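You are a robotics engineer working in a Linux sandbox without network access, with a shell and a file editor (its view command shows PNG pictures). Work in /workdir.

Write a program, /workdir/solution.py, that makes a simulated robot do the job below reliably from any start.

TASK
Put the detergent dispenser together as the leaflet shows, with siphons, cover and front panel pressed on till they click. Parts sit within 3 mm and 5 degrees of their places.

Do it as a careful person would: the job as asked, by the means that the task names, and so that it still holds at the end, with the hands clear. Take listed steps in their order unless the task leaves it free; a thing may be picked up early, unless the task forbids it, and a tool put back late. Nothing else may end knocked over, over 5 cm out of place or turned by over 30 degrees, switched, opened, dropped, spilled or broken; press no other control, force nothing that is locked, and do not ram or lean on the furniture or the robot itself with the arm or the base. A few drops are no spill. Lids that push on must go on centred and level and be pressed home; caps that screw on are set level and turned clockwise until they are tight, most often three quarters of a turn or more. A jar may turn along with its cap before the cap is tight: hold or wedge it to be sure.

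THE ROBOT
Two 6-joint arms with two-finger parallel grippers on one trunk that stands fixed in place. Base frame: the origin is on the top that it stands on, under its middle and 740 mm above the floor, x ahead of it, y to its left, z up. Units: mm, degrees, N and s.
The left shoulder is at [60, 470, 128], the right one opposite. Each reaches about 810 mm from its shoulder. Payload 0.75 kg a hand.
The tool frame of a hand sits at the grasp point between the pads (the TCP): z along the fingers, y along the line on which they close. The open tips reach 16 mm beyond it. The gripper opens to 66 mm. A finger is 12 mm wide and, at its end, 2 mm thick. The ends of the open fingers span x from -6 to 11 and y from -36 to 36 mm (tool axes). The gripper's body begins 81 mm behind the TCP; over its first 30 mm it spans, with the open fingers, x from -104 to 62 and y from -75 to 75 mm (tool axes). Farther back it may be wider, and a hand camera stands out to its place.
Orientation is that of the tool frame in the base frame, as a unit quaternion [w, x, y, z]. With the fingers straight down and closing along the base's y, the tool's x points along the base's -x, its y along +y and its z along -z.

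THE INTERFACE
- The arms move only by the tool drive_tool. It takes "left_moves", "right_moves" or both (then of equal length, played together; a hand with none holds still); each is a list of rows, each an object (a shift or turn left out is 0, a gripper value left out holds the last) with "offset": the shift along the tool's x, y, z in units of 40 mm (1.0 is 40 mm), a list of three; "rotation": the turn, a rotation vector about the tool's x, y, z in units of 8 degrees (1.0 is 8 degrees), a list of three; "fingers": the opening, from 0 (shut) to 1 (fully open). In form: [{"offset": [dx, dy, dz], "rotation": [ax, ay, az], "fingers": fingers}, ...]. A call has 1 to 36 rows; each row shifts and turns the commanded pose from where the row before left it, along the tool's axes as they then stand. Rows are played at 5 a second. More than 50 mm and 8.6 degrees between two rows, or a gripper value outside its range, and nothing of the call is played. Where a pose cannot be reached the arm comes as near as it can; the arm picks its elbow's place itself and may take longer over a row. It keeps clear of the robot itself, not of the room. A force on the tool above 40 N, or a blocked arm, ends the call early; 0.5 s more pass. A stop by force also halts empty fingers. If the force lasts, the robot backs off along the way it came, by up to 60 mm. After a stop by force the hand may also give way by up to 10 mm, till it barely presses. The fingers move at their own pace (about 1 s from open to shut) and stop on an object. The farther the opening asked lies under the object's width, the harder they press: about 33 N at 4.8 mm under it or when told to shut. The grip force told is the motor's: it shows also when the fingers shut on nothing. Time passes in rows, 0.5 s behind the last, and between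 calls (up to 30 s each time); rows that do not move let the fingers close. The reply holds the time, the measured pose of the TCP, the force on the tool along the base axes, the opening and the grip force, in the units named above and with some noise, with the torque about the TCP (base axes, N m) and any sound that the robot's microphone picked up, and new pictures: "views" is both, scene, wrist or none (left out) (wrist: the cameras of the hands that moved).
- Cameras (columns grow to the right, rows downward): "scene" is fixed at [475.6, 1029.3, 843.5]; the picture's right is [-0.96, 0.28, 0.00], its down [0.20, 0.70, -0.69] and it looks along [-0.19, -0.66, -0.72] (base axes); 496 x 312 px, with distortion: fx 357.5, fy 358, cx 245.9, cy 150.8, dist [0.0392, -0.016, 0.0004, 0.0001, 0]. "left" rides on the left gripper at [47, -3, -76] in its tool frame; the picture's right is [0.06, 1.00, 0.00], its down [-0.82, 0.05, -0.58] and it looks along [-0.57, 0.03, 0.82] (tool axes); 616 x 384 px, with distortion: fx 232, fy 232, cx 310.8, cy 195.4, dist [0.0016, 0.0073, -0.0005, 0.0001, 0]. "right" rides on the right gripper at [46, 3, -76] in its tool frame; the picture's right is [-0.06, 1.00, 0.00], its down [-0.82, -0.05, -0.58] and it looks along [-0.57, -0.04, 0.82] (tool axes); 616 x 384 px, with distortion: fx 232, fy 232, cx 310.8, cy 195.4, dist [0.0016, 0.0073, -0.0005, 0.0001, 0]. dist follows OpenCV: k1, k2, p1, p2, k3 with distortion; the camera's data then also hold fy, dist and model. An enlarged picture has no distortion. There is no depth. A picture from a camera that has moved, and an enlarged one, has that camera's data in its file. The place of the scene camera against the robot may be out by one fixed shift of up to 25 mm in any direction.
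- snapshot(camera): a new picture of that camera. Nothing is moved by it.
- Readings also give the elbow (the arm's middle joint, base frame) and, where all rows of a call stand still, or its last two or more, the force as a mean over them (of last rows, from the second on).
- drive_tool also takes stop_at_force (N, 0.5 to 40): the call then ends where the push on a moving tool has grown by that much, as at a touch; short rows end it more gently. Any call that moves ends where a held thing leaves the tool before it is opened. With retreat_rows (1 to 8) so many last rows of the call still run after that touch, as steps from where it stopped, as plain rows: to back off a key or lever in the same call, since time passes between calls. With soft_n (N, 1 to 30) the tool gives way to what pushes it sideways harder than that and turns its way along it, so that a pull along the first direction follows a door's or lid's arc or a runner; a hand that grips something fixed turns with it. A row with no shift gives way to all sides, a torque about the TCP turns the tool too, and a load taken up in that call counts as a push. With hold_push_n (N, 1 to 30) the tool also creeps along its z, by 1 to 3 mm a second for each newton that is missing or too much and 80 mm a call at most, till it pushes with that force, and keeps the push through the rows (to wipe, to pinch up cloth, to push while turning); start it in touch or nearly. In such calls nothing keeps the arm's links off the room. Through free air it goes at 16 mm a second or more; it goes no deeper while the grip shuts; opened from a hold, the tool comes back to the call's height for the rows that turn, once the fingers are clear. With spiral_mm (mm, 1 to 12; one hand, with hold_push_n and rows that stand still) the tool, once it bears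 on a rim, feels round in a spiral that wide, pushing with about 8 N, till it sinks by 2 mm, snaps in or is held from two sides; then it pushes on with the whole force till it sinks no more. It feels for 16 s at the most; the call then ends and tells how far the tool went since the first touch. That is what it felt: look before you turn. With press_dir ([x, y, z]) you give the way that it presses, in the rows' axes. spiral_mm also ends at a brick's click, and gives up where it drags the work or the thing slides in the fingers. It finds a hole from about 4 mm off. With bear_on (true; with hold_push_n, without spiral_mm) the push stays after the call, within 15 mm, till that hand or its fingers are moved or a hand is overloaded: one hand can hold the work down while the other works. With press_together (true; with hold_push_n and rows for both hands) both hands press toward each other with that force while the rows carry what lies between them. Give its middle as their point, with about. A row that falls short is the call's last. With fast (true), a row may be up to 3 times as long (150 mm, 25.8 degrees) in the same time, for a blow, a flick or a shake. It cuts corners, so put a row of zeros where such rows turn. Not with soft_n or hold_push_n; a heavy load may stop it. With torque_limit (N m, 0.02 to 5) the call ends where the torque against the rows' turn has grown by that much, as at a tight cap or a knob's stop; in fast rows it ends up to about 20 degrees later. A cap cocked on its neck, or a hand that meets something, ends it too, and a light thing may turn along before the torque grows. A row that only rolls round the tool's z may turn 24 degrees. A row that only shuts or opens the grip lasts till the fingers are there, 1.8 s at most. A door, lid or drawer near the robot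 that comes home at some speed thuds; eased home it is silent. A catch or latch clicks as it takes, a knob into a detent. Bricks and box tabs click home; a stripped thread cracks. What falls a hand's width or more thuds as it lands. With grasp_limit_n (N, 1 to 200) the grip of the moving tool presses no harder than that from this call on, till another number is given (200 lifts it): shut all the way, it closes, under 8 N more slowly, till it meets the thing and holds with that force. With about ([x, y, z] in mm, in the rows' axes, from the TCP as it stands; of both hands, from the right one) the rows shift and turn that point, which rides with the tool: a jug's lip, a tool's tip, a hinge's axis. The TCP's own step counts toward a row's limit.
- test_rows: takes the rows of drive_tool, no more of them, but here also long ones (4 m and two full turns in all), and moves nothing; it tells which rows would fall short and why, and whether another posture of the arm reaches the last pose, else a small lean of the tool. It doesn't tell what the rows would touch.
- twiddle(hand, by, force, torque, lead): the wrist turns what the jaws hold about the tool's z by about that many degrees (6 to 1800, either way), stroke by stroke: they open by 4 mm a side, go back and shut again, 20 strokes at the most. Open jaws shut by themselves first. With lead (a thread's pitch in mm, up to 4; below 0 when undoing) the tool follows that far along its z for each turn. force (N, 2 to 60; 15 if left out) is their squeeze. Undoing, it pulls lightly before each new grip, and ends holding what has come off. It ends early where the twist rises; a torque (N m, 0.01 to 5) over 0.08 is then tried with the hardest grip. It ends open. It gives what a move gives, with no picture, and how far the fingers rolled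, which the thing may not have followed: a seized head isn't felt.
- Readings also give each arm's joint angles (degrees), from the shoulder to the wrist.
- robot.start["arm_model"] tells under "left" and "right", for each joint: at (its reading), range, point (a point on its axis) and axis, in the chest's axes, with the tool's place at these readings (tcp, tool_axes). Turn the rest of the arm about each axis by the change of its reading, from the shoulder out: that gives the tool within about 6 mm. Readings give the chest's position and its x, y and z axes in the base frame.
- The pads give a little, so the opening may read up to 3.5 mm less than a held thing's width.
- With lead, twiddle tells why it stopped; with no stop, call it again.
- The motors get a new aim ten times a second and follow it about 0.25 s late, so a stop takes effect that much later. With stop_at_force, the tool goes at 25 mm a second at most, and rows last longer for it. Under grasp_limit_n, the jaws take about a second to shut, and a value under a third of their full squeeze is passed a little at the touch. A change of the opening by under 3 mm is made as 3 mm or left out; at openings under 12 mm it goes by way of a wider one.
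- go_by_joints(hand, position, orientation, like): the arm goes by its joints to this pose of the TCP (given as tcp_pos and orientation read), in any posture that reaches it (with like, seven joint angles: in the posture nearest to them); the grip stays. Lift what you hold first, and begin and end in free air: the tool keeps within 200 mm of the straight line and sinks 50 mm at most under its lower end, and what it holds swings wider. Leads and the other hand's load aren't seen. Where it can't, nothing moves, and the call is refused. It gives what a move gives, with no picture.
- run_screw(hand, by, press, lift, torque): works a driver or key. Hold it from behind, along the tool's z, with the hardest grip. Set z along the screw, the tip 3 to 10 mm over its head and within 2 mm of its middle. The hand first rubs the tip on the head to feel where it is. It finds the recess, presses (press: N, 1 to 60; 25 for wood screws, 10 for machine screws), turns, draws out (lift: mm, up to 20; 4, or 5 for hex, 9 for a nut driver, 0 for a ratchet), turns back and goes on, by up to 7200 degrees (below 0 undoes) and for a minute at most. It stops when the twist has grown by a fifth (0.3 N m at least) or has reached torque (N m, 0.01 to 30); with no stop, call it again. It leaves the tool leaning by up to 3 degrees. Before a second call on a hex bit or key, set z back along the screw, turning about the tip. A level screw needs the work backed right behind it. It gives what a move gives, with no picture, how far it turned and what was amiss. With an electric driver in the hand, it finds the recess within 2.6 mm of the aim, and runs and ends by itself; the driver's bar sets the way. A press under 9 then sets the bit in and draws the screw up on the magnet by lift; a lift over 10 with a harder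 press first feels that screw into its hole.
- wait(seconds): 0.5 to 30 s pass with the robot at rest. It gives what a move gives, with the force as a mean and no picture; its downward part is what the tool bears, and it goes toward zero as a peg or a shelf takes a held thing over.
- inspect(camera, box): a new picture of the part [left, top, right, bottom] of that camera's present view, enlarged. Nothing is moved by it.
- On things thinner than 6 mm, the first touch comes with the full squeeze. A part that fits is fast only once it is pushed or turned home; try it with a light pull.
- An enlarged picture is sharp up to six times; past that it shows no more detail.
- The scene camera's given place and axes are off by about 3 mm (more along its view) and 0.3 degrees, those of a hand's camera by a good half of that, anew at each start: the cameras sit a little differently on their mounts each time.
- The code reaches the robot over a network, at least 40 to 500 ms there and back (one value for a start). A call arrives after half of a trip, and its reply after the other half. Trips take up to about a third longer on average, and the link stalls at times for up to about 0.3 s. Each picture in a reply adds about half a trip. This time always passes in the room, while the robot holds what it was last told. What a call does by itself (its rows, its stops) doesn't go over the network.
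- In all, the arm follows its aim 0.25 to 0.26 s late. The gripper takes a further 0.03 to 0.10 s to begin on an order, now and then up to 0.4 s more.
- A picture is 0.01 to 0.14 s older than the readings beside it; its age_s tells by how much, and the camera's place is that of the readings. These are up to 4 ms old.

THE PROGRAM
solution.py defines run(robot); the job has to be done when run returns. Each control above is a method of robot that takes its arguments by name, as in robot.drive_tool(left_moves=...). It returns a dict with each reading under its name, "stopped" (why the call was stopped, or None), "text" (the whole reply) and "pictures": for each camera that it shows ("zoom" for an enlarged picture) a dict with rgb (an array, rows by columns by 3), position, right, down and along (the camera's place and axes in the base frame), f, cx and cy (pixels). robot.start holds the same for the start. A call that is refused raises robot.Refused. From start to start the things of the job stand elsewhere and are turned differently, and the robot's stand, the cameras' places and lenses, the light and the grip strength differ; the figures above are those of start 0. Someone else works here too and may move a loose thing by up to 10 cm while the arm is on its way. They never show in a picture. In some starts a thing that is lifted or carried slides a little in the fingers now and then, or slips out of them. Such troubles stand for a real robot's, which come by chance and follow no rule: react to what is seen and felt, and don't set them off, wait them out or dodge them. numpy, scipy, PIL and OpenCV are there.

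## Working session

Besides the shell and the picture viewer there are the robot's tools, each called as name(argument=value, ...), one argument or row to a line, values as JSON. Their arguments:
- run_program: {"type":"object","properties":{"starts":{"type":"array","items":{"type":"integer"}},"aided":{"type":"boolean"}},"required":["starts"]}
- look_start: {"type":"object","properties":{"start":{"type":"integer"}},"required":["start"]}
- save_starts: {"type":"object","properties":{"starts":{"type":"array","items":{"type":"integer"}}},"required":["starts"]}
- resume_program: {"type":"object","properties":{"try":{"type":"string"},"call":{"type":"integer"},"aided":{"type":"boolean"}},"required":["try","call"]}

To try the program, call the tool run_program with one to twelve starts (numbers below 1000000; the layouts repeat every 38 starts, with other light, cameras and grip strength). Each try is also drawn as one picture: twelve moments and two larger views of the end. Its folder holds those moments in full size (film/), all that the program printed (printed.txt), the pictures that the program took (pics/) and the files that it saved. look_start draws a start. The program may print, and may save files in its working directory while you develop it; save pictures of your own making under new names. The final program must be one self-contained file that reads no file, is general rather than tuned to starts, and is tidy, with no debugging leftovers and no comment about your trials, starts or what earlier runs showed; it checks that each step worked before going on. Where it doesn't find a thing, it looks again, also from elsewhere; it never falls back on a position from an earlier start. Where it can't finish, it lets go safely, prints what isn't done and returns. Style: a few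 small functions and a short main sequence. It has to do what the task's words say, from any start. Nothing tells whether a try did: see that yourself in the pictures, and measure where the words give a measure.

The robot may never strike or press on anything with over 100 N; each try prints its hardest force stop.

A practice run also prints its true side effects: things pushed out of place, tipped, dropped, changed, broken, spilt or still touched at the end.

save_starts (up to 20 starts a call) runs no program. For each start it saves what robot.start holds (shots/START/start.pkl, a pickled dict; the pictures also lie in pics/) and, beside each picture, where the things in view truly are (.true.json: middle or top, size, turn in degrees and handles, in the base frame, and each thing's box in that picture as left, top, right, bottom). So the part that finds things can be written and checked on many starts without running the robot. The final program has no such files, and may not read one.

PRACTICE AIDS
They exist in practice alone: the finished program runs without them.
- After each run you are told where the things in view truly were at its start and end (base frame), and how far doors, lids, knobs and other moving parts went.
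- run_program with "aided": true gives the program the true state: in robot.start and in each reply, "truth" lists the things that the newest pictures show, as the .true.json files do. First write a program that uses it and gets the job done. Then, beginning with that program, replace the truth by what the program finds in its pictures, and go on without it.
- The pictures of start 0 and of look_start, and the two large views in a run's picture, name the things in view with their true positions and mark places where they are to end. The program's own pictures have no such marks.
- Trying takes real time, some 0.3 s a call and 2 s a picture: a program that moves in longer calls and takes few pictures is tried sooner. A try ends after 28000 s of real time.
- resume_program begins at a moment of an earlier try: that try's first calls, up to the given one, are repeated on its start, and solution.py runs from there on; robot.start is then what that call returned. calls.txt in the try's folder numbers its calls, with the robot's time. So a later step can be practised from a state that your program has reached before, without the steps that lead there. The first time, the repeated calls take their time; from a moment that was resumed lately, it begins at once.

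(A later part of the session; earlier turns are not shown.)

```bash
cd /workdir; cat src/a_geom.py src/b_arm.py
```

```text
import contextlib
import copy
import functools
import itertools

import cv2
import numpy as np
from scipy.spatial import ConvexHull
from scipy.spatial.transform import Rotation

inv, norm = np.linalg.inv, np.linalg.norm


# ---------------------------------------------------------------- geometry (mm, degrees)

def turn(axis, degrees):
    """A rigid turn about 'x', 'y', 'z' or a vector."""
    axis = np.eye(3)["xyz".index(axis)] if isinstance(axis, str) else unit(axis)
    return pose((0, 0, 0), cv2.Rodrigues(axis * np.radians(degrees))[0])


def pose(position, axes=np.eye(3)):
    T = np.eye(4)
    T[:3, :3], T[:3, 3] = axes, position
    return T


def shift(x, y, z):
    return pose((x, y, z))


def unit(v):
    return np.asarray(v, float) / norm(v, axis=-1, keepdims=True)


def apply(T, points):
    return np.asarray(points, float) @ T[:3, :3].T + T[:3, 3]


def nudged(T, step):
    """T shifted by step[:3] and turned about its own origin by the rotation vector step[3:]."""
    return pose(T[:3, 3] + step[:3], Rotation.from_rotvec(step[3:], degrees=True).as_matrix() @ T[:3, :3])


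def between(A, B):
    """The step that nudges A onto B."""
    return np.r_[B[:3, 3] - A[:3, 3], Rotation.from_matrix(B[:3, :3] @ A[:3, :3].T).as_rotvec(degrees=True)]


def heading(v):
    return np.degrees(np.arctan2(v[1], v[0]))


# ---------------------------------------------------------------- the arms

UPPER_ARM, FOREARM, WRIST, BEND = 305.9, 300.0, 199.8, 11.31
SHOULDERS = {"left": np.array([60.0, 470, 128]), "right": np.array([60.0, -470, 128])}
LOWEST, HIGHEST = np.array([-172, -101, 16, -150, 8, -173]), np.array([172, 67, 174, 150, 124, 173])
PLAY = np.array([0.3, 0.45, 0.35, 0.1, 0.12, 0.28])  # half of each joint's friction band
FINEST = np.array([0.05, 0.06, 0.07, 0.1, 0.1, 0.14])  # joint errors that are not worth a move
UNSURE = np.diag([12, 12, 2, 0.2, 0.2, 2, 0.5, 1, 1, 3, 3, 4]) ** 2  # of an arm's base and joint readings
DOWN = np.diag([-1.0, 1, -1, 1])
FULLY_OPEN = 66.0
STRONGEST = 33.0  # the push (N) at which pressing ends


class Trouble(Exception):
    """A step cannot be done as planned."""


def forward(q):
    """The tool's pose about the shoulder at these joint angles."""
    waist = turn("z", q[0])
    upper, fore = waist @ turn("y", q[1] + BEND), waist @ turn("y", q[1] + q[2])
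    tool = fore @ turn("z", q[3]) @ turn("y", q[4]) @ turn("z", q[5])
    return pose(UPPER_ARM * upper[:3, 2] + FOREARM * fore[:3, 2] + WRIST * tool[:3, 2], tool[:3, :3])


def inverse(T):
    """Joint angles for one or many tool poses about the shoulder; nan where it is too far."""
    x, y, z = np.moveaxis(T[..., :3, 3] - WRIST * T[..., :3, 2], -1, 0)
    far, waist, lean = np.sqrt(x * x + y * y + z * z), np.arctan2(y, x), np.arctan2(np.hypot(x, y), z)
    with np.errstate(invalid="ignore"):
        upper = lean - np.arccos((UPPER_ARM ** 2 + far ** 2 - FOREARM ** 2) / (2 * UPPER_ARM * far))
        fore = lean + np.arccos((FOREARM ** 2 + far ** 2 - UPPER_ARM ** 2) / (2 * FOREARM * far))
    c, s, cf, sf = (f(a)[..., None] for a in (waist, fore) for f in (np.cos, np.sin))
    ahead, side, up = c * T[..., 0, :3] + s * T[..., 1, :3], c * T[..., 1, :3] - s * T[..., 0, :3], T[..., 2, :3]
    across, along = cf * ahead - sf * up, sf * ahead + cf * up
    wrist = (np.arctan2(side[..., 2], across[..., 2]), np.arccos(np.clip(along[..., 2], -1, 1)),
             np.arctan2(along[..., 1], -along[..., 0]))
    return np.degrees(np.stack([waist, upper, fore - upper, *wrist], -1)) + [0, -BEND, BEND, 0, 0, 0]


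def camera_pose(picture):
    u, _, v = np.linalg.svd(np.c_[picture["right"], picture["down"], picture["along"]])
    return pose(picture["position"], u @ v)


class Arm:
    """One arm. It learns from pictures where its shoulder stands (base) and how far its joints misread (zero)."""

    def __init__(self, robot, hand):
        self.robot, self.hand, self.lens = robot, hand, robot.start["pictures"][hand]
        self.base, self.zero, self.doubt = pose(SHOULDERS[hand]), np.zeros(6), UNSURE
        self.clicks, self.holding = 0, False
        self.note(robot.start)
        self.aim, self.mount = self.q, inv(self.tool) @ camera_pose(self.lens)

    @property
    def tool(self):
        return self.base @ forward(self.q + self.zero)

    def joints(self, tools):
        return inverse(inv(self.base) @ tools) - self.zero

    def freedom(self, tools):
        """Degrees between these poses and the nearest joint limit; negative where they are out of reach."""
        q = self.joints(tools)
        return np.nan_to_num(np.minimum(q - LOWEST, HIGHEST - q).min(-1), nan=-99)

    def note(self, reply):
        w, x, y, z = reply[self.hand + "_orientation"]
        self.q = inverse(pose(reply[self.hand + "_tcp_pos"] - SHOULDERS[self.hand], Rotation.from_quat([x, y, z, w]).as_matrix()))
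        self.width = reply[self.hand + "_gripper_width"]
        self.force = self.base[:3, :3] @ reply.get(self.hand + "_mean force", reply[self.hand + "_ft_force"])
        self.clicks += "snap" in reply["text"] or "click" in reply["text"]

    def send(self, rows):
        """Plays rows; false if they were stopped."""
        for k in range(0, len(rows), 36):
            try:
                reply = self.robot.drive_tool(**{self.hand + "_moves": rows[k:k + 36]})
            except self.robot.Refused as refusal:
                raise Trouble(str(refusal))
            self.note(reply)
            if reply["stopped"]:
                self.aim = self.q
            if self.holding and ("left the tool" in (reply["stopped"] or "") or self.width < 0.4):
                self.holding = False
                raise Trouble("the part slipped out of the fingers")
            if reply["stopped"]:
                return False
        return True

    def grip(self, opening):
        if abs(opening - self.width) > 1:
            self.send([{"fingers": float(np.clip(opening / FULLY_OPEN, 0, 1))}] + [{}] * 2)

    def follow(self, path, gain=0.5):
        """Goes through these joint angles; false if it was stopped. It learns that share of its miss.

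        A joint that has to turn is aimed past its mark by its friction, the others are left slack."""
        start, here, aims = self.q, self.q, [self.aim]
        for q in path:
            if not np.all((q > LOWEST - 3) & (q < HIGHEST + 1.5)):
                raise Trouble("a pose is out of reach")
            turning = np.abs(q - here) > FINEST
            aim, here = np.where(turning, q + PLAY * np.sign(q - here), here), np.where(turning, q, here)
            aims += list(np.linspace(aims[-1], aim, int(np.abs(aim - aims[-1]) @ [1, 1, 1, 0.8, 0.8, 0.6] / 3.6) + 2)[1:])
        steps = [between(np.eye(4), inv(forward(a)) @ forward(b)) for a, b in zip(aims, aims[1:])]
        done = self.send([{"offset": list(s[:3] / 40), "rotation": list(s[3:] / 8)} for s in steps] + [{}] * 2)
        if done:
            miss = self.q - here
            self.aim = aims[-1] + gain * turning * miss.clip(-0.6, 0.6) + (gain > 0) * 0.8 * (miss - miss.clip(-0.9, 0.9))
        self.doubt[6:, 6:] += np.eye(6) * 0.3 ** 2 * min(1, norm(self.q - start) / 40)
        return done

    def settle(self, target, within):
        """Corrects the pose in free air until it is as near to the target as asked."""
        for tries in range(9):
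            miss = norm(between(self.tool, target) * (1, 1, 0.4, 1.2, 1.2, 1.6))
            if miss < within or tries == 8 or not self.follow([self.joints(target)], 0.3):
                break
        if miss > within + 2.5:
            raise Trouble("the hand does not get to where it is sent")

    def glide(self, target, way, force=12.0, pace=4.0):
        """Goes in short steps along the line that leads this way to the target, until a click or until
        something resists with that force. Returns the distance that is left."""
        clicks, lag, bent = self.clicks, 0.0, np.zeros(6)
        left = asked = (target - self.tool)[:3, 3] @ way
        while (asked > 0 or lag > 1.5) and lag < 30 and self.clicks == clicks:
            asked -= min(pace, asked) if lag < 1.5 else 1.5
            if not self.follow([self.joints(shift(*way * -asked) @ target) - bent], 0):
                break
            left = (target - self.tool)[:3, 3] @ way
            lag, push = left - asked, -self.force @ way
            if push > max(force, STRONGEST) or (push > force and lag > 1.8) or left < 1:
                break
            if push < 7:
                self.aim = self.aim + 0.25 * np.clip(self.q - self.joints(shift(*way * -asked) @ target), -0.5, 0.5)
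            else:
                bent += 0.4 * np.clip(self.q - self.joints(shift(*way * -left) @ target), -0.5, 0.5)
        if lag > 1.5:
            self.follow([self.q])
        return (target - self.tool)[:3, 3] @ way

    def camera(self, change=np.zeros(12)):
        return nudged(self.base, change[:6]) @ forward(self.q + self.zero + change[6:]) @ self.mount

    def sway(self):
        """How the camera moves with each of the twelve learnt numbers."""
        return np.array([between(self.camera(), self.camera(e)) for e in 0.01 * np.eye(12)]).T * 100

    def learn(self, camera, covariance):
        """Takes in that the camera was found at this pose."""
        for _ in range(3):
            H = self.sway()
            expected = H @ self.doubt @ H.T
            gain = self.doubt @ H.T @ inv(expected)
            change = gain @ between(self.camera(), camera)
            self.base, self.zero = nudged(self.base, change[:6]), self.zero + change[6:]
        self.doubt = self.doubt - gain @ (expected - covariance) @ gain.T + np.diag([0.3, 0.3, 0.2, 0, 0, 0] + [0.12] * 6) ** 2

    def picture(self, points=None, margin=10):
        """A picture of the whole view, or enlarged round these points."""
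        size = np.array(self.lens["rgb"].shape[1::-1], float)
        low, high = np.zeros(2), size
        if points is not None:
            p = apply(inv(self.camera()), points)
            px = self.lens["f"] * p[:, :2] / np.maximum(p[:, 2:], 10) + [self.lens["cx"], self.lens["cy"]]
            low, high = np.clip(px.min(0) - margin, 0, size), np.clip(px.max(0) + margin, 0, size)
        span = size * np.clip(((high - low) / size).max(), 0.17, 1)
        corner = np.clip((low + high - span) / 2, 0, size - span)
        box = [int(v) for v in np.r_[corner, corner + span]]
        return self.robot.inspect(camera=self.hand, box=box)["pictures"]["zoom"]
```

```bash
cd /workdir; cat src/c_track.py src/d_parts.py
```

```text
# ---------------------------------------------------------------- fitting shapes to the edges in pictures

def circle(radius, z):
    return [(radius * np.cos(a), radius * np.sin(a), z) for a in np.linspace(0, 2 * np.pi, 13)]


class Shape:
    """A solid made of boxes (x0, x1, y0, y1, z0, z1), with points along the edges that a camera can see.

    marks are further lines as point lists; tube is (radius, z0, z1) of a round body; rounding gives the radius
    of the edges; pale says that its upward faces look brighter than what lies beside them, and tint which way
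    its colour differs from that behind it; clutter is the share of further edges that it shows."""

    def __init__(self, boxes, marks=(), hidden=(), tube=None, rounding=lambda p, t: 0, pale=False, trim=0.0, clutter=0.0):
        self.boxes = np.array(list(boxes) + list(hidden), float).reshape(-1, 3, 2)
        self.tube, self.pale, self.tint, self.clutter = tube, pale, np.zeros(3), clutter
        rows = [self.creases(box, trim) for box in self.boxes[:len(boxes)]] + [self.line(m) for m in marks]
        rows = np.vstack(rows + [np.zeros((0, 12))])
        self.points, self.tangents, self.faces = rows[:, :3], rows[:, 3:6], rows[:, 6:].reshape(-1, 2, 3)
        self.radii = np.array([rounding(p, t) for p, t in zip(self.points, self.tangents)], float)
        self.corners = np.array([c for box in self.boxes for c in itertools.product(*box)])
        ends = self.corners if tube is None else np.vstack([circle(tube[0], z) for z in tube[1:]])
        self.hull = ends[ConvexHull(ends).vertices]

    @functools.cache
    def cloud(self, spacing):
        """Points all over the faces of the boxes."""
        faces = []
        for box, axis in itertools.product(self.boxes, range(3)):
            ticks = [box[k] if k == axis else np.linspace(*box[k], int(np.ptp(box[k]) / spacing) + 2) for k in range(3)]
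            faces.append(np.stack(np.meshgrid(*ticks), -1).reshape(-1, 3))
        return np.unique(np.vstack(faces), axis=0)

    def contains(self, points, margin=0.0):
        p = points[:, None]
        return ((p > self.boxes[..., 0] - margin) & (p < self.boxes[..., 1] + margin)).all(2).any(1)

    def creases(self, box, trim):
        rows = []
        for a, i, j in itertools.product(range(3), (0, 1), (0, 1)):
            b, c = (a + 1) % 3, (a + 2) % 3
            u, v = np.eye(3)[b] * (2 * i - 1), np.eye(3)[c] * (2 * j - 1)
            length = box[a, 1] - box[a, 0] - 2 * trim
            n = int(max(0, np.ceil(length / 1.5)))
            p = np.zeros((n, 3))
            p[:, a], p[:, b], p[:, c] = box[a, 0] + trim + (np.arange(n) + 0.5) * length / max(n, 1), box[b, i], box[c, j]
            free = ~np.any([self.contains(p + 0.1 * d) for d in (u + v, u - v, v - u)], axis=0)
            rows.append(np.c_[p, np.tile(np.r_[np.eye(3)[a], u, v], (n, 1))][free])
        return np.vstack(rows)

    @staticmethod
    def line(points):
        rows = []
        for a, b in zip(np.array(points[:-1], float), np.array(points[1:], float)):
            n = int(np.ceil(norm(b - a) / 1.5))
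            rows += [np.r_[a + (b - a) * (k + 0.5) / n, unit(b - a), np.zeros(6)] for k in range(n)]
        return np.array(rows)

    def hides(self, eye, points):
        """Which of the points lie behind this solid as seen from eye (both in its own frame)."""
        ray = (points - eye).astype(np.float32)
        scale = 1 / np.where(np.abs(ray) < 1e-6, np.float32(1e-6), ray)
        near, far = np.float32(0), (1 - 0.05 / norm(ray, axis=1))[:, None]
        for k in range(3):
            a, b = (scale[:, k, None] * np.float32(self.boxes[:, k, s] + d - eye[k]) for s, d in ((0, 0.02), (1, -0.02)))
            near, far = np.maximum(near, np.minimum(a, b)), np.minimum(far, np.maximum(a, b))
        return (near < far).any(1)

    def outline(self, eye):
        """Points, tangents and face normals of the edges that face eye."""
        if self.tube is None:
            keep = ~self.hides(eye, self.points)
            p, t, faces = self.points[keep], self.tangents[keep], self.faces[keep]
            corner, rim = faces.sum(1), unit(np.cross(t, eye - p))
            rim *= np.sign((rim * corner).sum(1, keepdims=True))
            both_seen = (np.einsum("nkc,nc->nk", faces, eye - p) > 0).all(1, keepdims=True)
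            return p + self.radii[keep, None] * (np.where(both_seen, corner * 0.707, rim) - corner), t, faces
        r, z0, z1 = self.tube
        graze = np.arccos(min(1, r / max(r, np.hypot(eye[0], eye[1]))))
        toward = np.arctan2(eye[1], eye[0])
        rows = [self.line([(r * np.cos(a), r * np.sin(a), z) for z in (z0 + 1, z1 - 2)]) for a in (toward - graze, toward + graze)]
        ring = np.linspace(-np.pi, np.pi, 48, endpoint=False)
        for z, radius, face_seen in ((z0, r, eye[2] < z0), (z1 - 0.45, r - 0.45, eye[2] > z1)):
            a = toward + ring[(np.abs(ring) > graze) == face_seen]
            rows.append(np.c_[radius * np.cos(a), radius * np.sin(a), z + 0 * a, -np.sin(a), np.cos(a), np.zeros((len(a), 7))])
        rows = np.vstack(rows)
        return rows[:, :3], rows[:, 3:6], rows[:, 6:].reshape(-1, 2, 3)


class View:
    """One picture without distortion and its camera's pose (z along the view); blind lists bodies that block it."""

    def __init__(self, picture, camera, blind=()):
        self.rgb = rgb = picture["rgb"]
        self.f, self.centre, self.camera = picture["f"], np.array([picture["cx"], picture["cy"]]), camera
        r, g, b = cv2.split(cv2.GaussianBlur(rgb.astype(np.float32), (0, 0), 0.6))
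        grey = (r + g + b) / 3
        self.planes = cv2.merge([20 * np.sqrt(grey + 8), 70 * (r - b) / (grey + 25), 70 * (g - (r + b) / 2) / (grey + 25)])
        self.free = np.zeros(rgb.shape[:2], np.uint8)
        self.free[3:-3, 3:-3] = 1
        for hull in blind:
            outline = cv2.convexHull(np.round(self.project(hull)).astype(np.int32))
            cv2.fillConvexPoly(self.free, outline, 0)
            cv2.polylines(self.free, [outline], True, 0, 5)

    def project(self, points):
        p = apply(inv(self.camera), points)
        return self.centre + self.f * p[..., :2] / np.maximum(p[..., 2:], 1)

    def at_height(self, px, z):
        """Where the rays through these pixels meet a level plane."""
        px = np.atleast_2d(px)
        rays = np.c_[(px - self.centre) / self.f, np.ones(len(px))] @ self.camera[:3, :3].T
        return self.camera[:3, 3] + rays * (z - self.camera[2, 3]) / np.minimum(rays[:, 2:], -0.05)

    def shows(self, px):
        h, w = self.free.shape
        return self.free[np.clip(px[..., 1], 0, h - 1).astype(int), np.clip(px[..., 0], 0, w - 1).astype(int)] > 0

    def frames(self, points):
        px = self.project(points)
        return np.all((px > 0) & (px < self.free.shape[::-1]))

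    def read(self, image, px):
        px = px.astype(np.float32)
        return cv2.remap(image, px[..., 0], px[..., 1], cv2.INTER_LINEAR, borderMode=cv2.BORDER_REPLICATE)

    def visible_edges(self, shape, T, others, limit):
        """World points and tangents of a shape's edges in this view, a side of each, and how the picture changes toward it."""
        eye = self.camera[:3, 3]
        p, t, faces = shape.outline(apply(inv(T), eye))
        p, t, faces = apply(T, p), t @ T[:3, :3].T, faces @ T[:3, :3].T
        px = self.project(p)
        length = norm(self.project(p + 1.5 * t) - px, axis=1)
        keep = self.shows(px) & ((p - eye) @ self.camera[:3, 2] > 20) & (length > 0.3 * self.f / norm(p - eye, axis=1))
        keep &= (np.arange(len(p)) * 0.618034) % 1 < min(1, limit / max(1, keep.sum())) * np.minimum(1, length / 2)
        for other, place in others:
            keep[keep] = ~other.hides(apply(inv(place), eye), apply(inv(place), p[keep]))
        p, t, faces = p[keep], t[keep], faces[keep]
        seen = np.einsum("nkc,nc->nk", faces, eye - p) > 0
        lit = shape.pale & (faces[..., 2] > 0.85) & seen
        tinted = ((seen.sum(1) == 1) | bool(shape.tube))[:, None] & shape.tint.any()
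        side = -(np.where(tinted, seen, lit)[..., None] * faces[:, ::-1]).sum(1)
        side += apply(T, shape.corners.mean(0)) - p if shape.tube else 0
        return p, t, side, np.where(tinted, shape.tint, (1, 0, 0))

    def measure(self, p, t, side, change, reach):
        """The strongest steps in the picture across each edge point: normals, offsets (pixels) and strengths."""
        px = self.project(p)
        along = unit(self.project(p + 0.1 * t) - px)
        normal = along[:, ::-1] * [1, -1]
        line = px[:, None] + np.arange(-reach - 2, reach + 3)[:, None] * normal[:, None]
        taps = [self.read(self.planes, line + k * along[:, None]) for k in (-2, 0, 2)]
        slope = np.gradient(sum(taps) / 3, axis=1)
        power = norm(slope, axis=2)
        a, b, c = power[:, :-2], power[:, 1:-1], power[:, 2:]
        offset = np.arange(-reach - 1, reach + 2) + 0.5 * (a - c) / np.minimum(a - 2 * b + c, -1e-6)
        skew = norm(taps[2] - taps[0], axis=2)[:, 1:-1] / 4
        strength = (b >= a) * (b > c) * b ** 2 / (b ** 2 + 9 * skew ** 2 + 12) * (0.75 + 0.25 * b / (b + 12))
        change = change * np.sign(((self.project(p + 0.1 * side) - px) * normal).sum(1, keepdims=True))
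        wrong = np.einsum("nkc,nc->nk", slope[:, 1:-1], change) < -0.3 * b
        strength *= np.where(wrong, np.where(change[:, :1] == 0, 0.15, 0.3), 1) * self.shows(line[:, 1:-1])
        best = np.argsort(-strength, axis=1)[:, :3 if reach < 6 else 7]
        return normal, np.take_along_axis(offset, best, 1), np.take_along_axis(strength, best, 1)

    def sensitivity(self, p, normal, pivot):
        """Pixels that each point moves along its normal per mm and per degree about the pivot."""
        c = apply(inv(self.camera), p)
        g = np.c_[normal, -(normal * c[:, :2]).sum(1) / c[:, 2]] * self.f / c[:, 2:] @ self.camera[:3, :3].T
        return np.c_[g, np.radians(np.cross(p - pivot, g))]


def best_steps(J, offset, strength, spread, bias, starts, count):
    """Steps that bring many edge points onto steps in the pictures, from several random beginnings, the best first.

    The few points that alone tell some way of moving count for more than the many along a long edge."""
    prior = inv(spread @ spread.T)
    lever = np.sqrt(np.einsum("ni,ij,nj->n", J, inv(J.T @ J + prior), J))
    vote = np.minimum(lever / lever.mean(), 8)
    step = np.random.default_rng(0).normal(size=(starts, 6)) @ spread.T * np.linspace(0, 1.2, starts)[:, None] ** 0.5
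    wide = np.sqrt(((J @ spread) ** 2).sum(1))[:, None, None] * (0.3 if starts > 1 else 0)
    JJ = (J[:, :, None] * J[:, None]).reshape(-1, 36)
    for share in (1, 1, 0.7, 0.5, 0.35, 0.25, 0.15, 0.1, 0, 0, 0):
        sigma = np.maximum(1.0, wide * share)
        miss = offset[:, None] - (J @ step.T)[..., None]
        like = strength[:, None] * np.exp(-0.5 * (miss / sigma) ** 2)
        total = like.sum(2) + 0.15
        weight, pull = (x.sum(2) / total * vote[:, None] / (2 + sigma[..., 0] ** 2) for x in (like, like * miss))
        H = (weight.T @ JJ).reshape(-1, 6, 6) + prior
        match = vote @ like.max(2) / vote.sum()
        score = match - 1.5 * ((step + bias) @ prior * (step + bias)).sum(1) / len(J)
        step = step + np.linalg.solve(H, (pull.T @ J - (step + bias) @ prior)[..., None])[..., 0]
    chosen = []
    for k in np.argsort(-score):
        if len(chosen) < count and all(np.abs(J @ (step[k] - step[j])).max() > 2.5 for j in chosen):
            chosen.append(k)
    return [(step[k], score[k], match[k], inv(H[k])) for k in chosen]


class Fit:
    """Moves a group of shapes, as one body, onto the edges in the views.

    spread is how far the body may be off (6 numbers or a 6 x 6 factor). The result is its pose, the share of
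    its visible edges that were found (match), how many points were seen, and the remaining doubt."""

    def __init__(self, views, group, guess, spread, others=(), starts=200):
        spread = np.diag(spread) if np.ndim(spread) == 1 else spread
        found = [(0.0, 0.0, 0, guess, spread @ spread.T)]
        for search, limit, share in ((1, 350, 0.045), (0.3, 350, 0.012), (0, 700, 0.006), (0, 700, 0)):
            better, keep = [], 1 + int(min(starts, 200) * share)
            for *_, T, _ in found:
                J, offset, strength = self.collect(views, group, T, others, spread * search, limit)
                if len(J) >= 12:
                    steps = best_steps(J, offset, strength, spread, between(guess, T), int(1 + starts * search ** 2), keep if search == 1 else 1)
                    better += [(score, match, len(J), nudged(T, step), covariance) for step, score, match, covariance in steps]
            found = sorted(better, key=lambda f: -f[0])[:keep] or found
        _, self.match, self.seen, self.pose, self.covariance = found[0]
        self.doubt = np.sqrt(np.diag(self.covariance))

    @staticmethod
    def collect(views, group, body, others, spread, limit):
        placed = [(shape, body @ T) for shape, T in group]
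        rows = [(np.zeros((0, 6)), np.zeros((0, 7)), np.zeros((0, 7)))]
        for view, (k, (shape, T)) in itertools.product(views, enumerate(placed)):
            p, t, *looks = view.visible_edges(shape, T, placed[:k] + placed[k + 1:] + list(others), limit)
            if len(p):
                sway = max(norm(view.sensitivity(p, np.tile(n, (len(p), 1)), body[:3, 3]) @ spread, axis=1).mean()
                           for n in np.eye(2))
                normal, *found = view.measure(p, t, *looks, int(min(3 + 2.5 * sway, 120)))
                rows.append((view.sensitivity(p, normal, body[:3, 3]),
                             *(np.pad(x, ((0, 0), (0, 7 - x.shape[1]))) for x in found)))
        return (np.vstack(x) for x in zip(*rows))


# ---------------------------------------------------------------- the things of the job
# The work frame has its origin on the table under the tray's middle; x points to the inserts, y to the back wall.

DECK, FLOOR, RIM = 11.4, 15.4, 63.3  # heights of the board's top and of the tray's floor and rim
X, Y, Z = np.eye(3)
TINTS = {"pale": (0, 0, 0), "teal": (0, -1, 2.5), "yellow": (0, 1, 3), "blue": (0, -2, 0)}  # in a view's planes


def mirrored(boxes, axis):
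    """The boxes together with their mirror images."""
    boxes = np.array(boxes, float).reshape(-1, 3, 2)
    images = boxes.copy()
    images[:, axis] = -boxes[:, axis, ::-1]
    return list(np.vstack([boxes, images]).reshape(-1, 6))


def moved(boxes, x, y):
    return [np.add(box, (x, x, y, y, 0, 0)) for box in boxes]


def rectangle(x0, x1, y0, y1, z):
    return [(x0, y0, z), (x1, y0, z), (x1, y1, z), (x0, y1, z), (x0, y0, z)]


TRAY = Shape(
    mirrored([(82.4, 85.2, -100, 100, DECK, RIM), (84, 89.5, -89.3, 100, 49, 51.5)], 0)
    + mirrored([(-85.2, 85.2, 97.3, 100, DECK, RIM)], 1) + [(-85.2, 85.2, -100, 100, DECK, FLOOR)]
    + moved(mirrored(mirrored([(2, 5, 91.3, 99, 14, 56)], 0), 1), 8, 0) + mirrored([(-84, -76.5, 2, 5, 14, 56)], 1)
    + mirrored([(28.2, 64, 15.3, 18.2, 14, 25.3), (28.2, 64, 71.8, 74.7, 14, 25.3)], 1)
    + mirrored(moved(mirrored([(5.5, 10, -112.5, -99, 23.5, 45.3)], 0) + [(-10, 10, -112.5, -109.9, 23.5, 45.3)], 55, 0), 0),
    marks=[rectangle(18.1, 73.9, y - 7.9, y + 7.9, FLOOR + 0.2) for y in (-45, 45)], pale=True)
BOARD = Shape(
    [(-350, 350, -174.5, 124.5, 0, 11)] + mirrored([(85.3, 94, -30, 30, 5, 18)], 0) + mirrored([(-30, 30, 100.2, 109, 5, 18)], 1)
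    + moved(mirrored([(2, 9, -25, 25, 5, 23)], 0), -155.5, -5)
    + moved(mirrored(mirrored([(2, 9, 58.2, 82.2, 5, 23)], 0), 1), -225.5, -5))
FIXED = [(TRAY, np.eye(4)), (BOARD, np.eye(4))]
DIVIDER = Shape([(-96.7, 96.7, -1.55, 1.55, 0, 48)] + mirrored([(2, 5.1, -7.5, 7.5, 3, 40)], 0), pale=True)
BAFFLE = Shape([(-43.7, 43.7, -1.5, 1.5, 0, 38), (-13.9, 13.9, -1.5, 1.5, 30, 54)], pale=True, clutter=np.inf)
INSERT = Shape(
    mirrored([(32.2, 34.9, -25.9, 25.9, 0, 40)], 0) + mirrored([(-34.9, 34.9, 23.2, 25.9, 0, 40)], 1) + [(-34.9, 34.9, -25.9, 25.9, 0, 2.5)],
    marks=[circle(2.8, 30)], pale=True, trim=4, clutter=0.33,
    rounding=lambda p, t: 0 if norm(p[:2]) < 10 else 4 if p[2] < 1 or t[2] else 1.1)
SIPHON = Shape([], hidden=[(-7, 7, -7, 7, 0, 35)], tube=(8, 0, 35), clutter=np.inf)
COVER = Shape(
    mirrored([(23.9, 39.2, -100.1, 100.1, 5, 7.4)], 0) + mirrored([(-39.2, 39.2, 66, 100.1, 5, 7.4)], 1)
    + [(-39.2, 39.2, -44.2, 44.2, 5, 7.4), (-19.8, 19.8, -5.8, 5.8, 6, 25)], hidden=[(-20, 20, -40, 40, 0, 6)], pale=True)
PANEL = Shape(
    [(-95.1, 95.1, -15.6, 0, 0, 72)] + mirrored([(47.1, 63, -1, 12.8, 34.1, 44), (50, 60.1, 4.6, 10.7, 19, 35), (50, 60.1, 9, 10.7, 15, 20)], 0),
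    pale=True, rounding=lambda p, t: 1.2 * (p[1] < 0.1))

FINGER = np.array([(16, 6, 0, 2), (-31, 21, 3, 24), (-50, 30, 5, 26), (-72, 21, 5, 26)], float)  # z, half width, inside, outside
HAND = Shape([(-28, 28, -75, 75, -100, -73), (28, 64, -12, 8, -89, -68), (-106, -58, -29, 29, -142, -96), (-38, 30, -35, 35, -230, -86)])


def pinches(point, closing, approach, width, room, tilts=(0,), gap=7.0, cost=0.0):
    """Grips, tilted about the closing line, whose foremost corners go room beyond a point: (pose, width, opening, cost)."""
    grips = []
    for tilt, side in itertools.product(tilts, (1, -1)):
        z, y = turn(closing, tilt)[:3, :3] @ approach, side * closing
        x = np.cross(y, z)
        tip = point + approach * room - 6 * np.sign(round(x @ approach, 3)) * x
        grips.append((pose(tip - 16 * z, np.c_[x, y, z]), width, min(FULLY_OPEN, width + 2 * gap), cost))
    return grips


class Part:
    """A loose part. Its own frame is upright as it goes in.

    It is lined up at the first of its levels (heights above its goal), turned by one of its skews to gain room, and
    set straight at the second. turns are the yaws that look the same; rests are the ways in which it may be put down,
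    lies the further ways in which it may be found; it may be let go drop mm above its goal; push is where it is
    pressed till it clicks; seat is the part that it sits on."""

    def __init__(self, name, shape, colour, goal, levels, grips, skews=(0,), turns=(0, 180), rests=(), lies=(),
                 drop=0, push=None, holder=None, seat=None):
        self.name, self.shape, self.colour, self.goal, self.levels, self.skews = name, copy.copy(shape), colour, goal, levels, skews
        self.shape.tint = np.array(TINTS[colour])
        self.turns, self.rests, self.drop, self.push, self.seat = [turn("z", a) for a in turns], rests, drop, push, seat
        self.grips, self.widths, self.openings, self.costs = map(np.array, zip(*[(S @ T, *more) for S in self.turns for T, *more in grips]))
        self.lies, self.middle = [*rests, *lies], shape.boxes.min(0)[:, 0] / 2 + shape.boxes.max(0)[:, 1] / 2
        self.twin = shift(*self.middle * (1, 0, 1)) @ turn("y", 180) @ shift(*self.middle * (-1, 0, -1))  # the other way up
        self.pose, self.last_seen, self.sure, self.moved, self.clicked, self.done = None, holder, False, False, False, False
        self.failures = np.zeros(len(self.grips))

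    def resting(self, T):
        """T raised or lowered so that the part stands on the board."""
        return shift(0, 0, DECK - apply(T, self.shape.hull)[:, 2].min()) @ T

    def levelled(self, T):
        """The nearest pose in which the part lies flat on the board."""
        up = T[2, :3]
        flat = up.round() if self.shape.tube is None or abs(up[2]) > 0.5 else up * (1, 1, 0)
        tilt = np.degrees(np.cross(T[:3, :3] @ unit(flat), Z))
        return self.resting(nudged(T @ shift(*self.middle), np.r_[0, 0, 0, tilt]) @ shift(*-self.middle))

    def alike(self, A, B):
        near = norm(apply(A, self.middle) - apply(B, self.middle)) < 8
        return near and any(norm(between(A @ S, B)[3:]) < 20 for S in self.turns)

    def miss(self, T):
        """The step from the goal to this pose, about the part's middle."""
        middle = shift(*self.middle)
        step = min((between(self.goal @ S @ middle, T @ middle) for S in self.turns), key=lambda step: norm(step[3:]))
        return step * (1, 1, 1, 1, 1, self.shape.tube is None)

    def in_line(self, T):
        """Whether the part, lying so, is straight at or over its goal."""
        miss = self.miss(T)
        return norm(miss[:2]) < 2.6 and norm(miss[3:]) < 4.5 and abs(miss[5]) * np.ptp(self.shape.corners) < 400


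def leaflet():
    """The parts in the order in which they go in."""
    flips = (0, 20, -20, 37, -37, 45, -45, 53, -53)
    upright, lying = np.eye(4), turn("x", 90)
    parts = [
        Part("long divider", DIVIDER, "pale", shift(8, 0, FLOOR) @ turn("z", 90), (55, 45),
             pinches((23, 0, 30), Y, -Z, 3, 10) + pinches((0, 4.5, 29), X, -Y, 10, 2.3, flips, cost=2), skews=(11, -11),
             rests=[lying], lies=[turn("x", 60), turn("x", 35), upright], drop=20, holder=shift(-225.5, -5, DECK) @ turn("z", 90)),
        Part("liquid baffle", BAFFLE, "teal", shift(-38, 0, FLOOR), (55, 45),
             pinches((0, 0, 38), Y, -Z, 3, 10) + pinches((0, 0, 47), X, -Y, 28, 1, flips, cost=2), skews=(-18, 18),
             rests=[lying], lies=[turn("x", 60), turn("x", 35), upright], holder=shift(-155.5, -5, DECK) @ turn("z", 90))]
    places = (("bleach", "yellow", 45), ("softener", "blue", -45))
    box_grips = (pinches((0, 0, 33), Y, -Z, 52, 9) + pinches((0, 24.6, 33), Y, -Z, 2.5, 9, gap=6, cost=2)
                 + [g for way in (X, Z) for g in pinches((0, 0, 20), Y, way, 52, 6, flips, cost=3)]
                 + pinches((0, 0, 20), Y, -Z, 52, 6, flips[3:], cost=3) + pinches((0, 20, 20), Z, -Y, 40, 12, flips, cost=3)
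                 + pinches((28, 0, 20), Z, -X, 40, 12, flips, cost=3))
    parts += [Part(name + " insert", INSERT, colour, shift(46, y, FLOOR), (55,), box_grips,
                   rests=[upright, turn("y", 90)], lies=[lying, turn("x", 180)]) for name, colour, y in places]
    parts += [Part(name + " siphon", SIPHON, colour, shift(46, y, FLOOR + 4), (34,),
                   pinches((0, 0, 29), Y, -Z, 16, 7, gap=6) + pinches((0, 0, 25), X, -Y, 16, 6, flips, gap=6, cost=1),
                   turns=range(0, 360, 30), rests=[upright, lying], push=(0, 0, 35), seat=insert)
              for (name, colour, y), insert in zip(places, parts[2:])]
    return parts + [
        Part("cover", COVER, "pale", shift(46, 0, RIM - 5), (14,),
             pinches((0, 0, 18), Y, -Z, 12, 7), rests=[upright], push=(0, 0, 25)),
        Part("front panel", PANEL, "pale", shift(0, -115.4, DECK), (44,),
             pinches((0, -7.8, 58), Y, -Z, 15.6, 10, gap=5)
             + [g for x in (55, -55) for g in pinches((x, 6.4, 41), X, -Y, 16, 5.4, flips, cost=2)],
             turns=(0,), rests=[upright, lying], lies=[turn("x", -90)], push=(0, -7.8, 72))]
```

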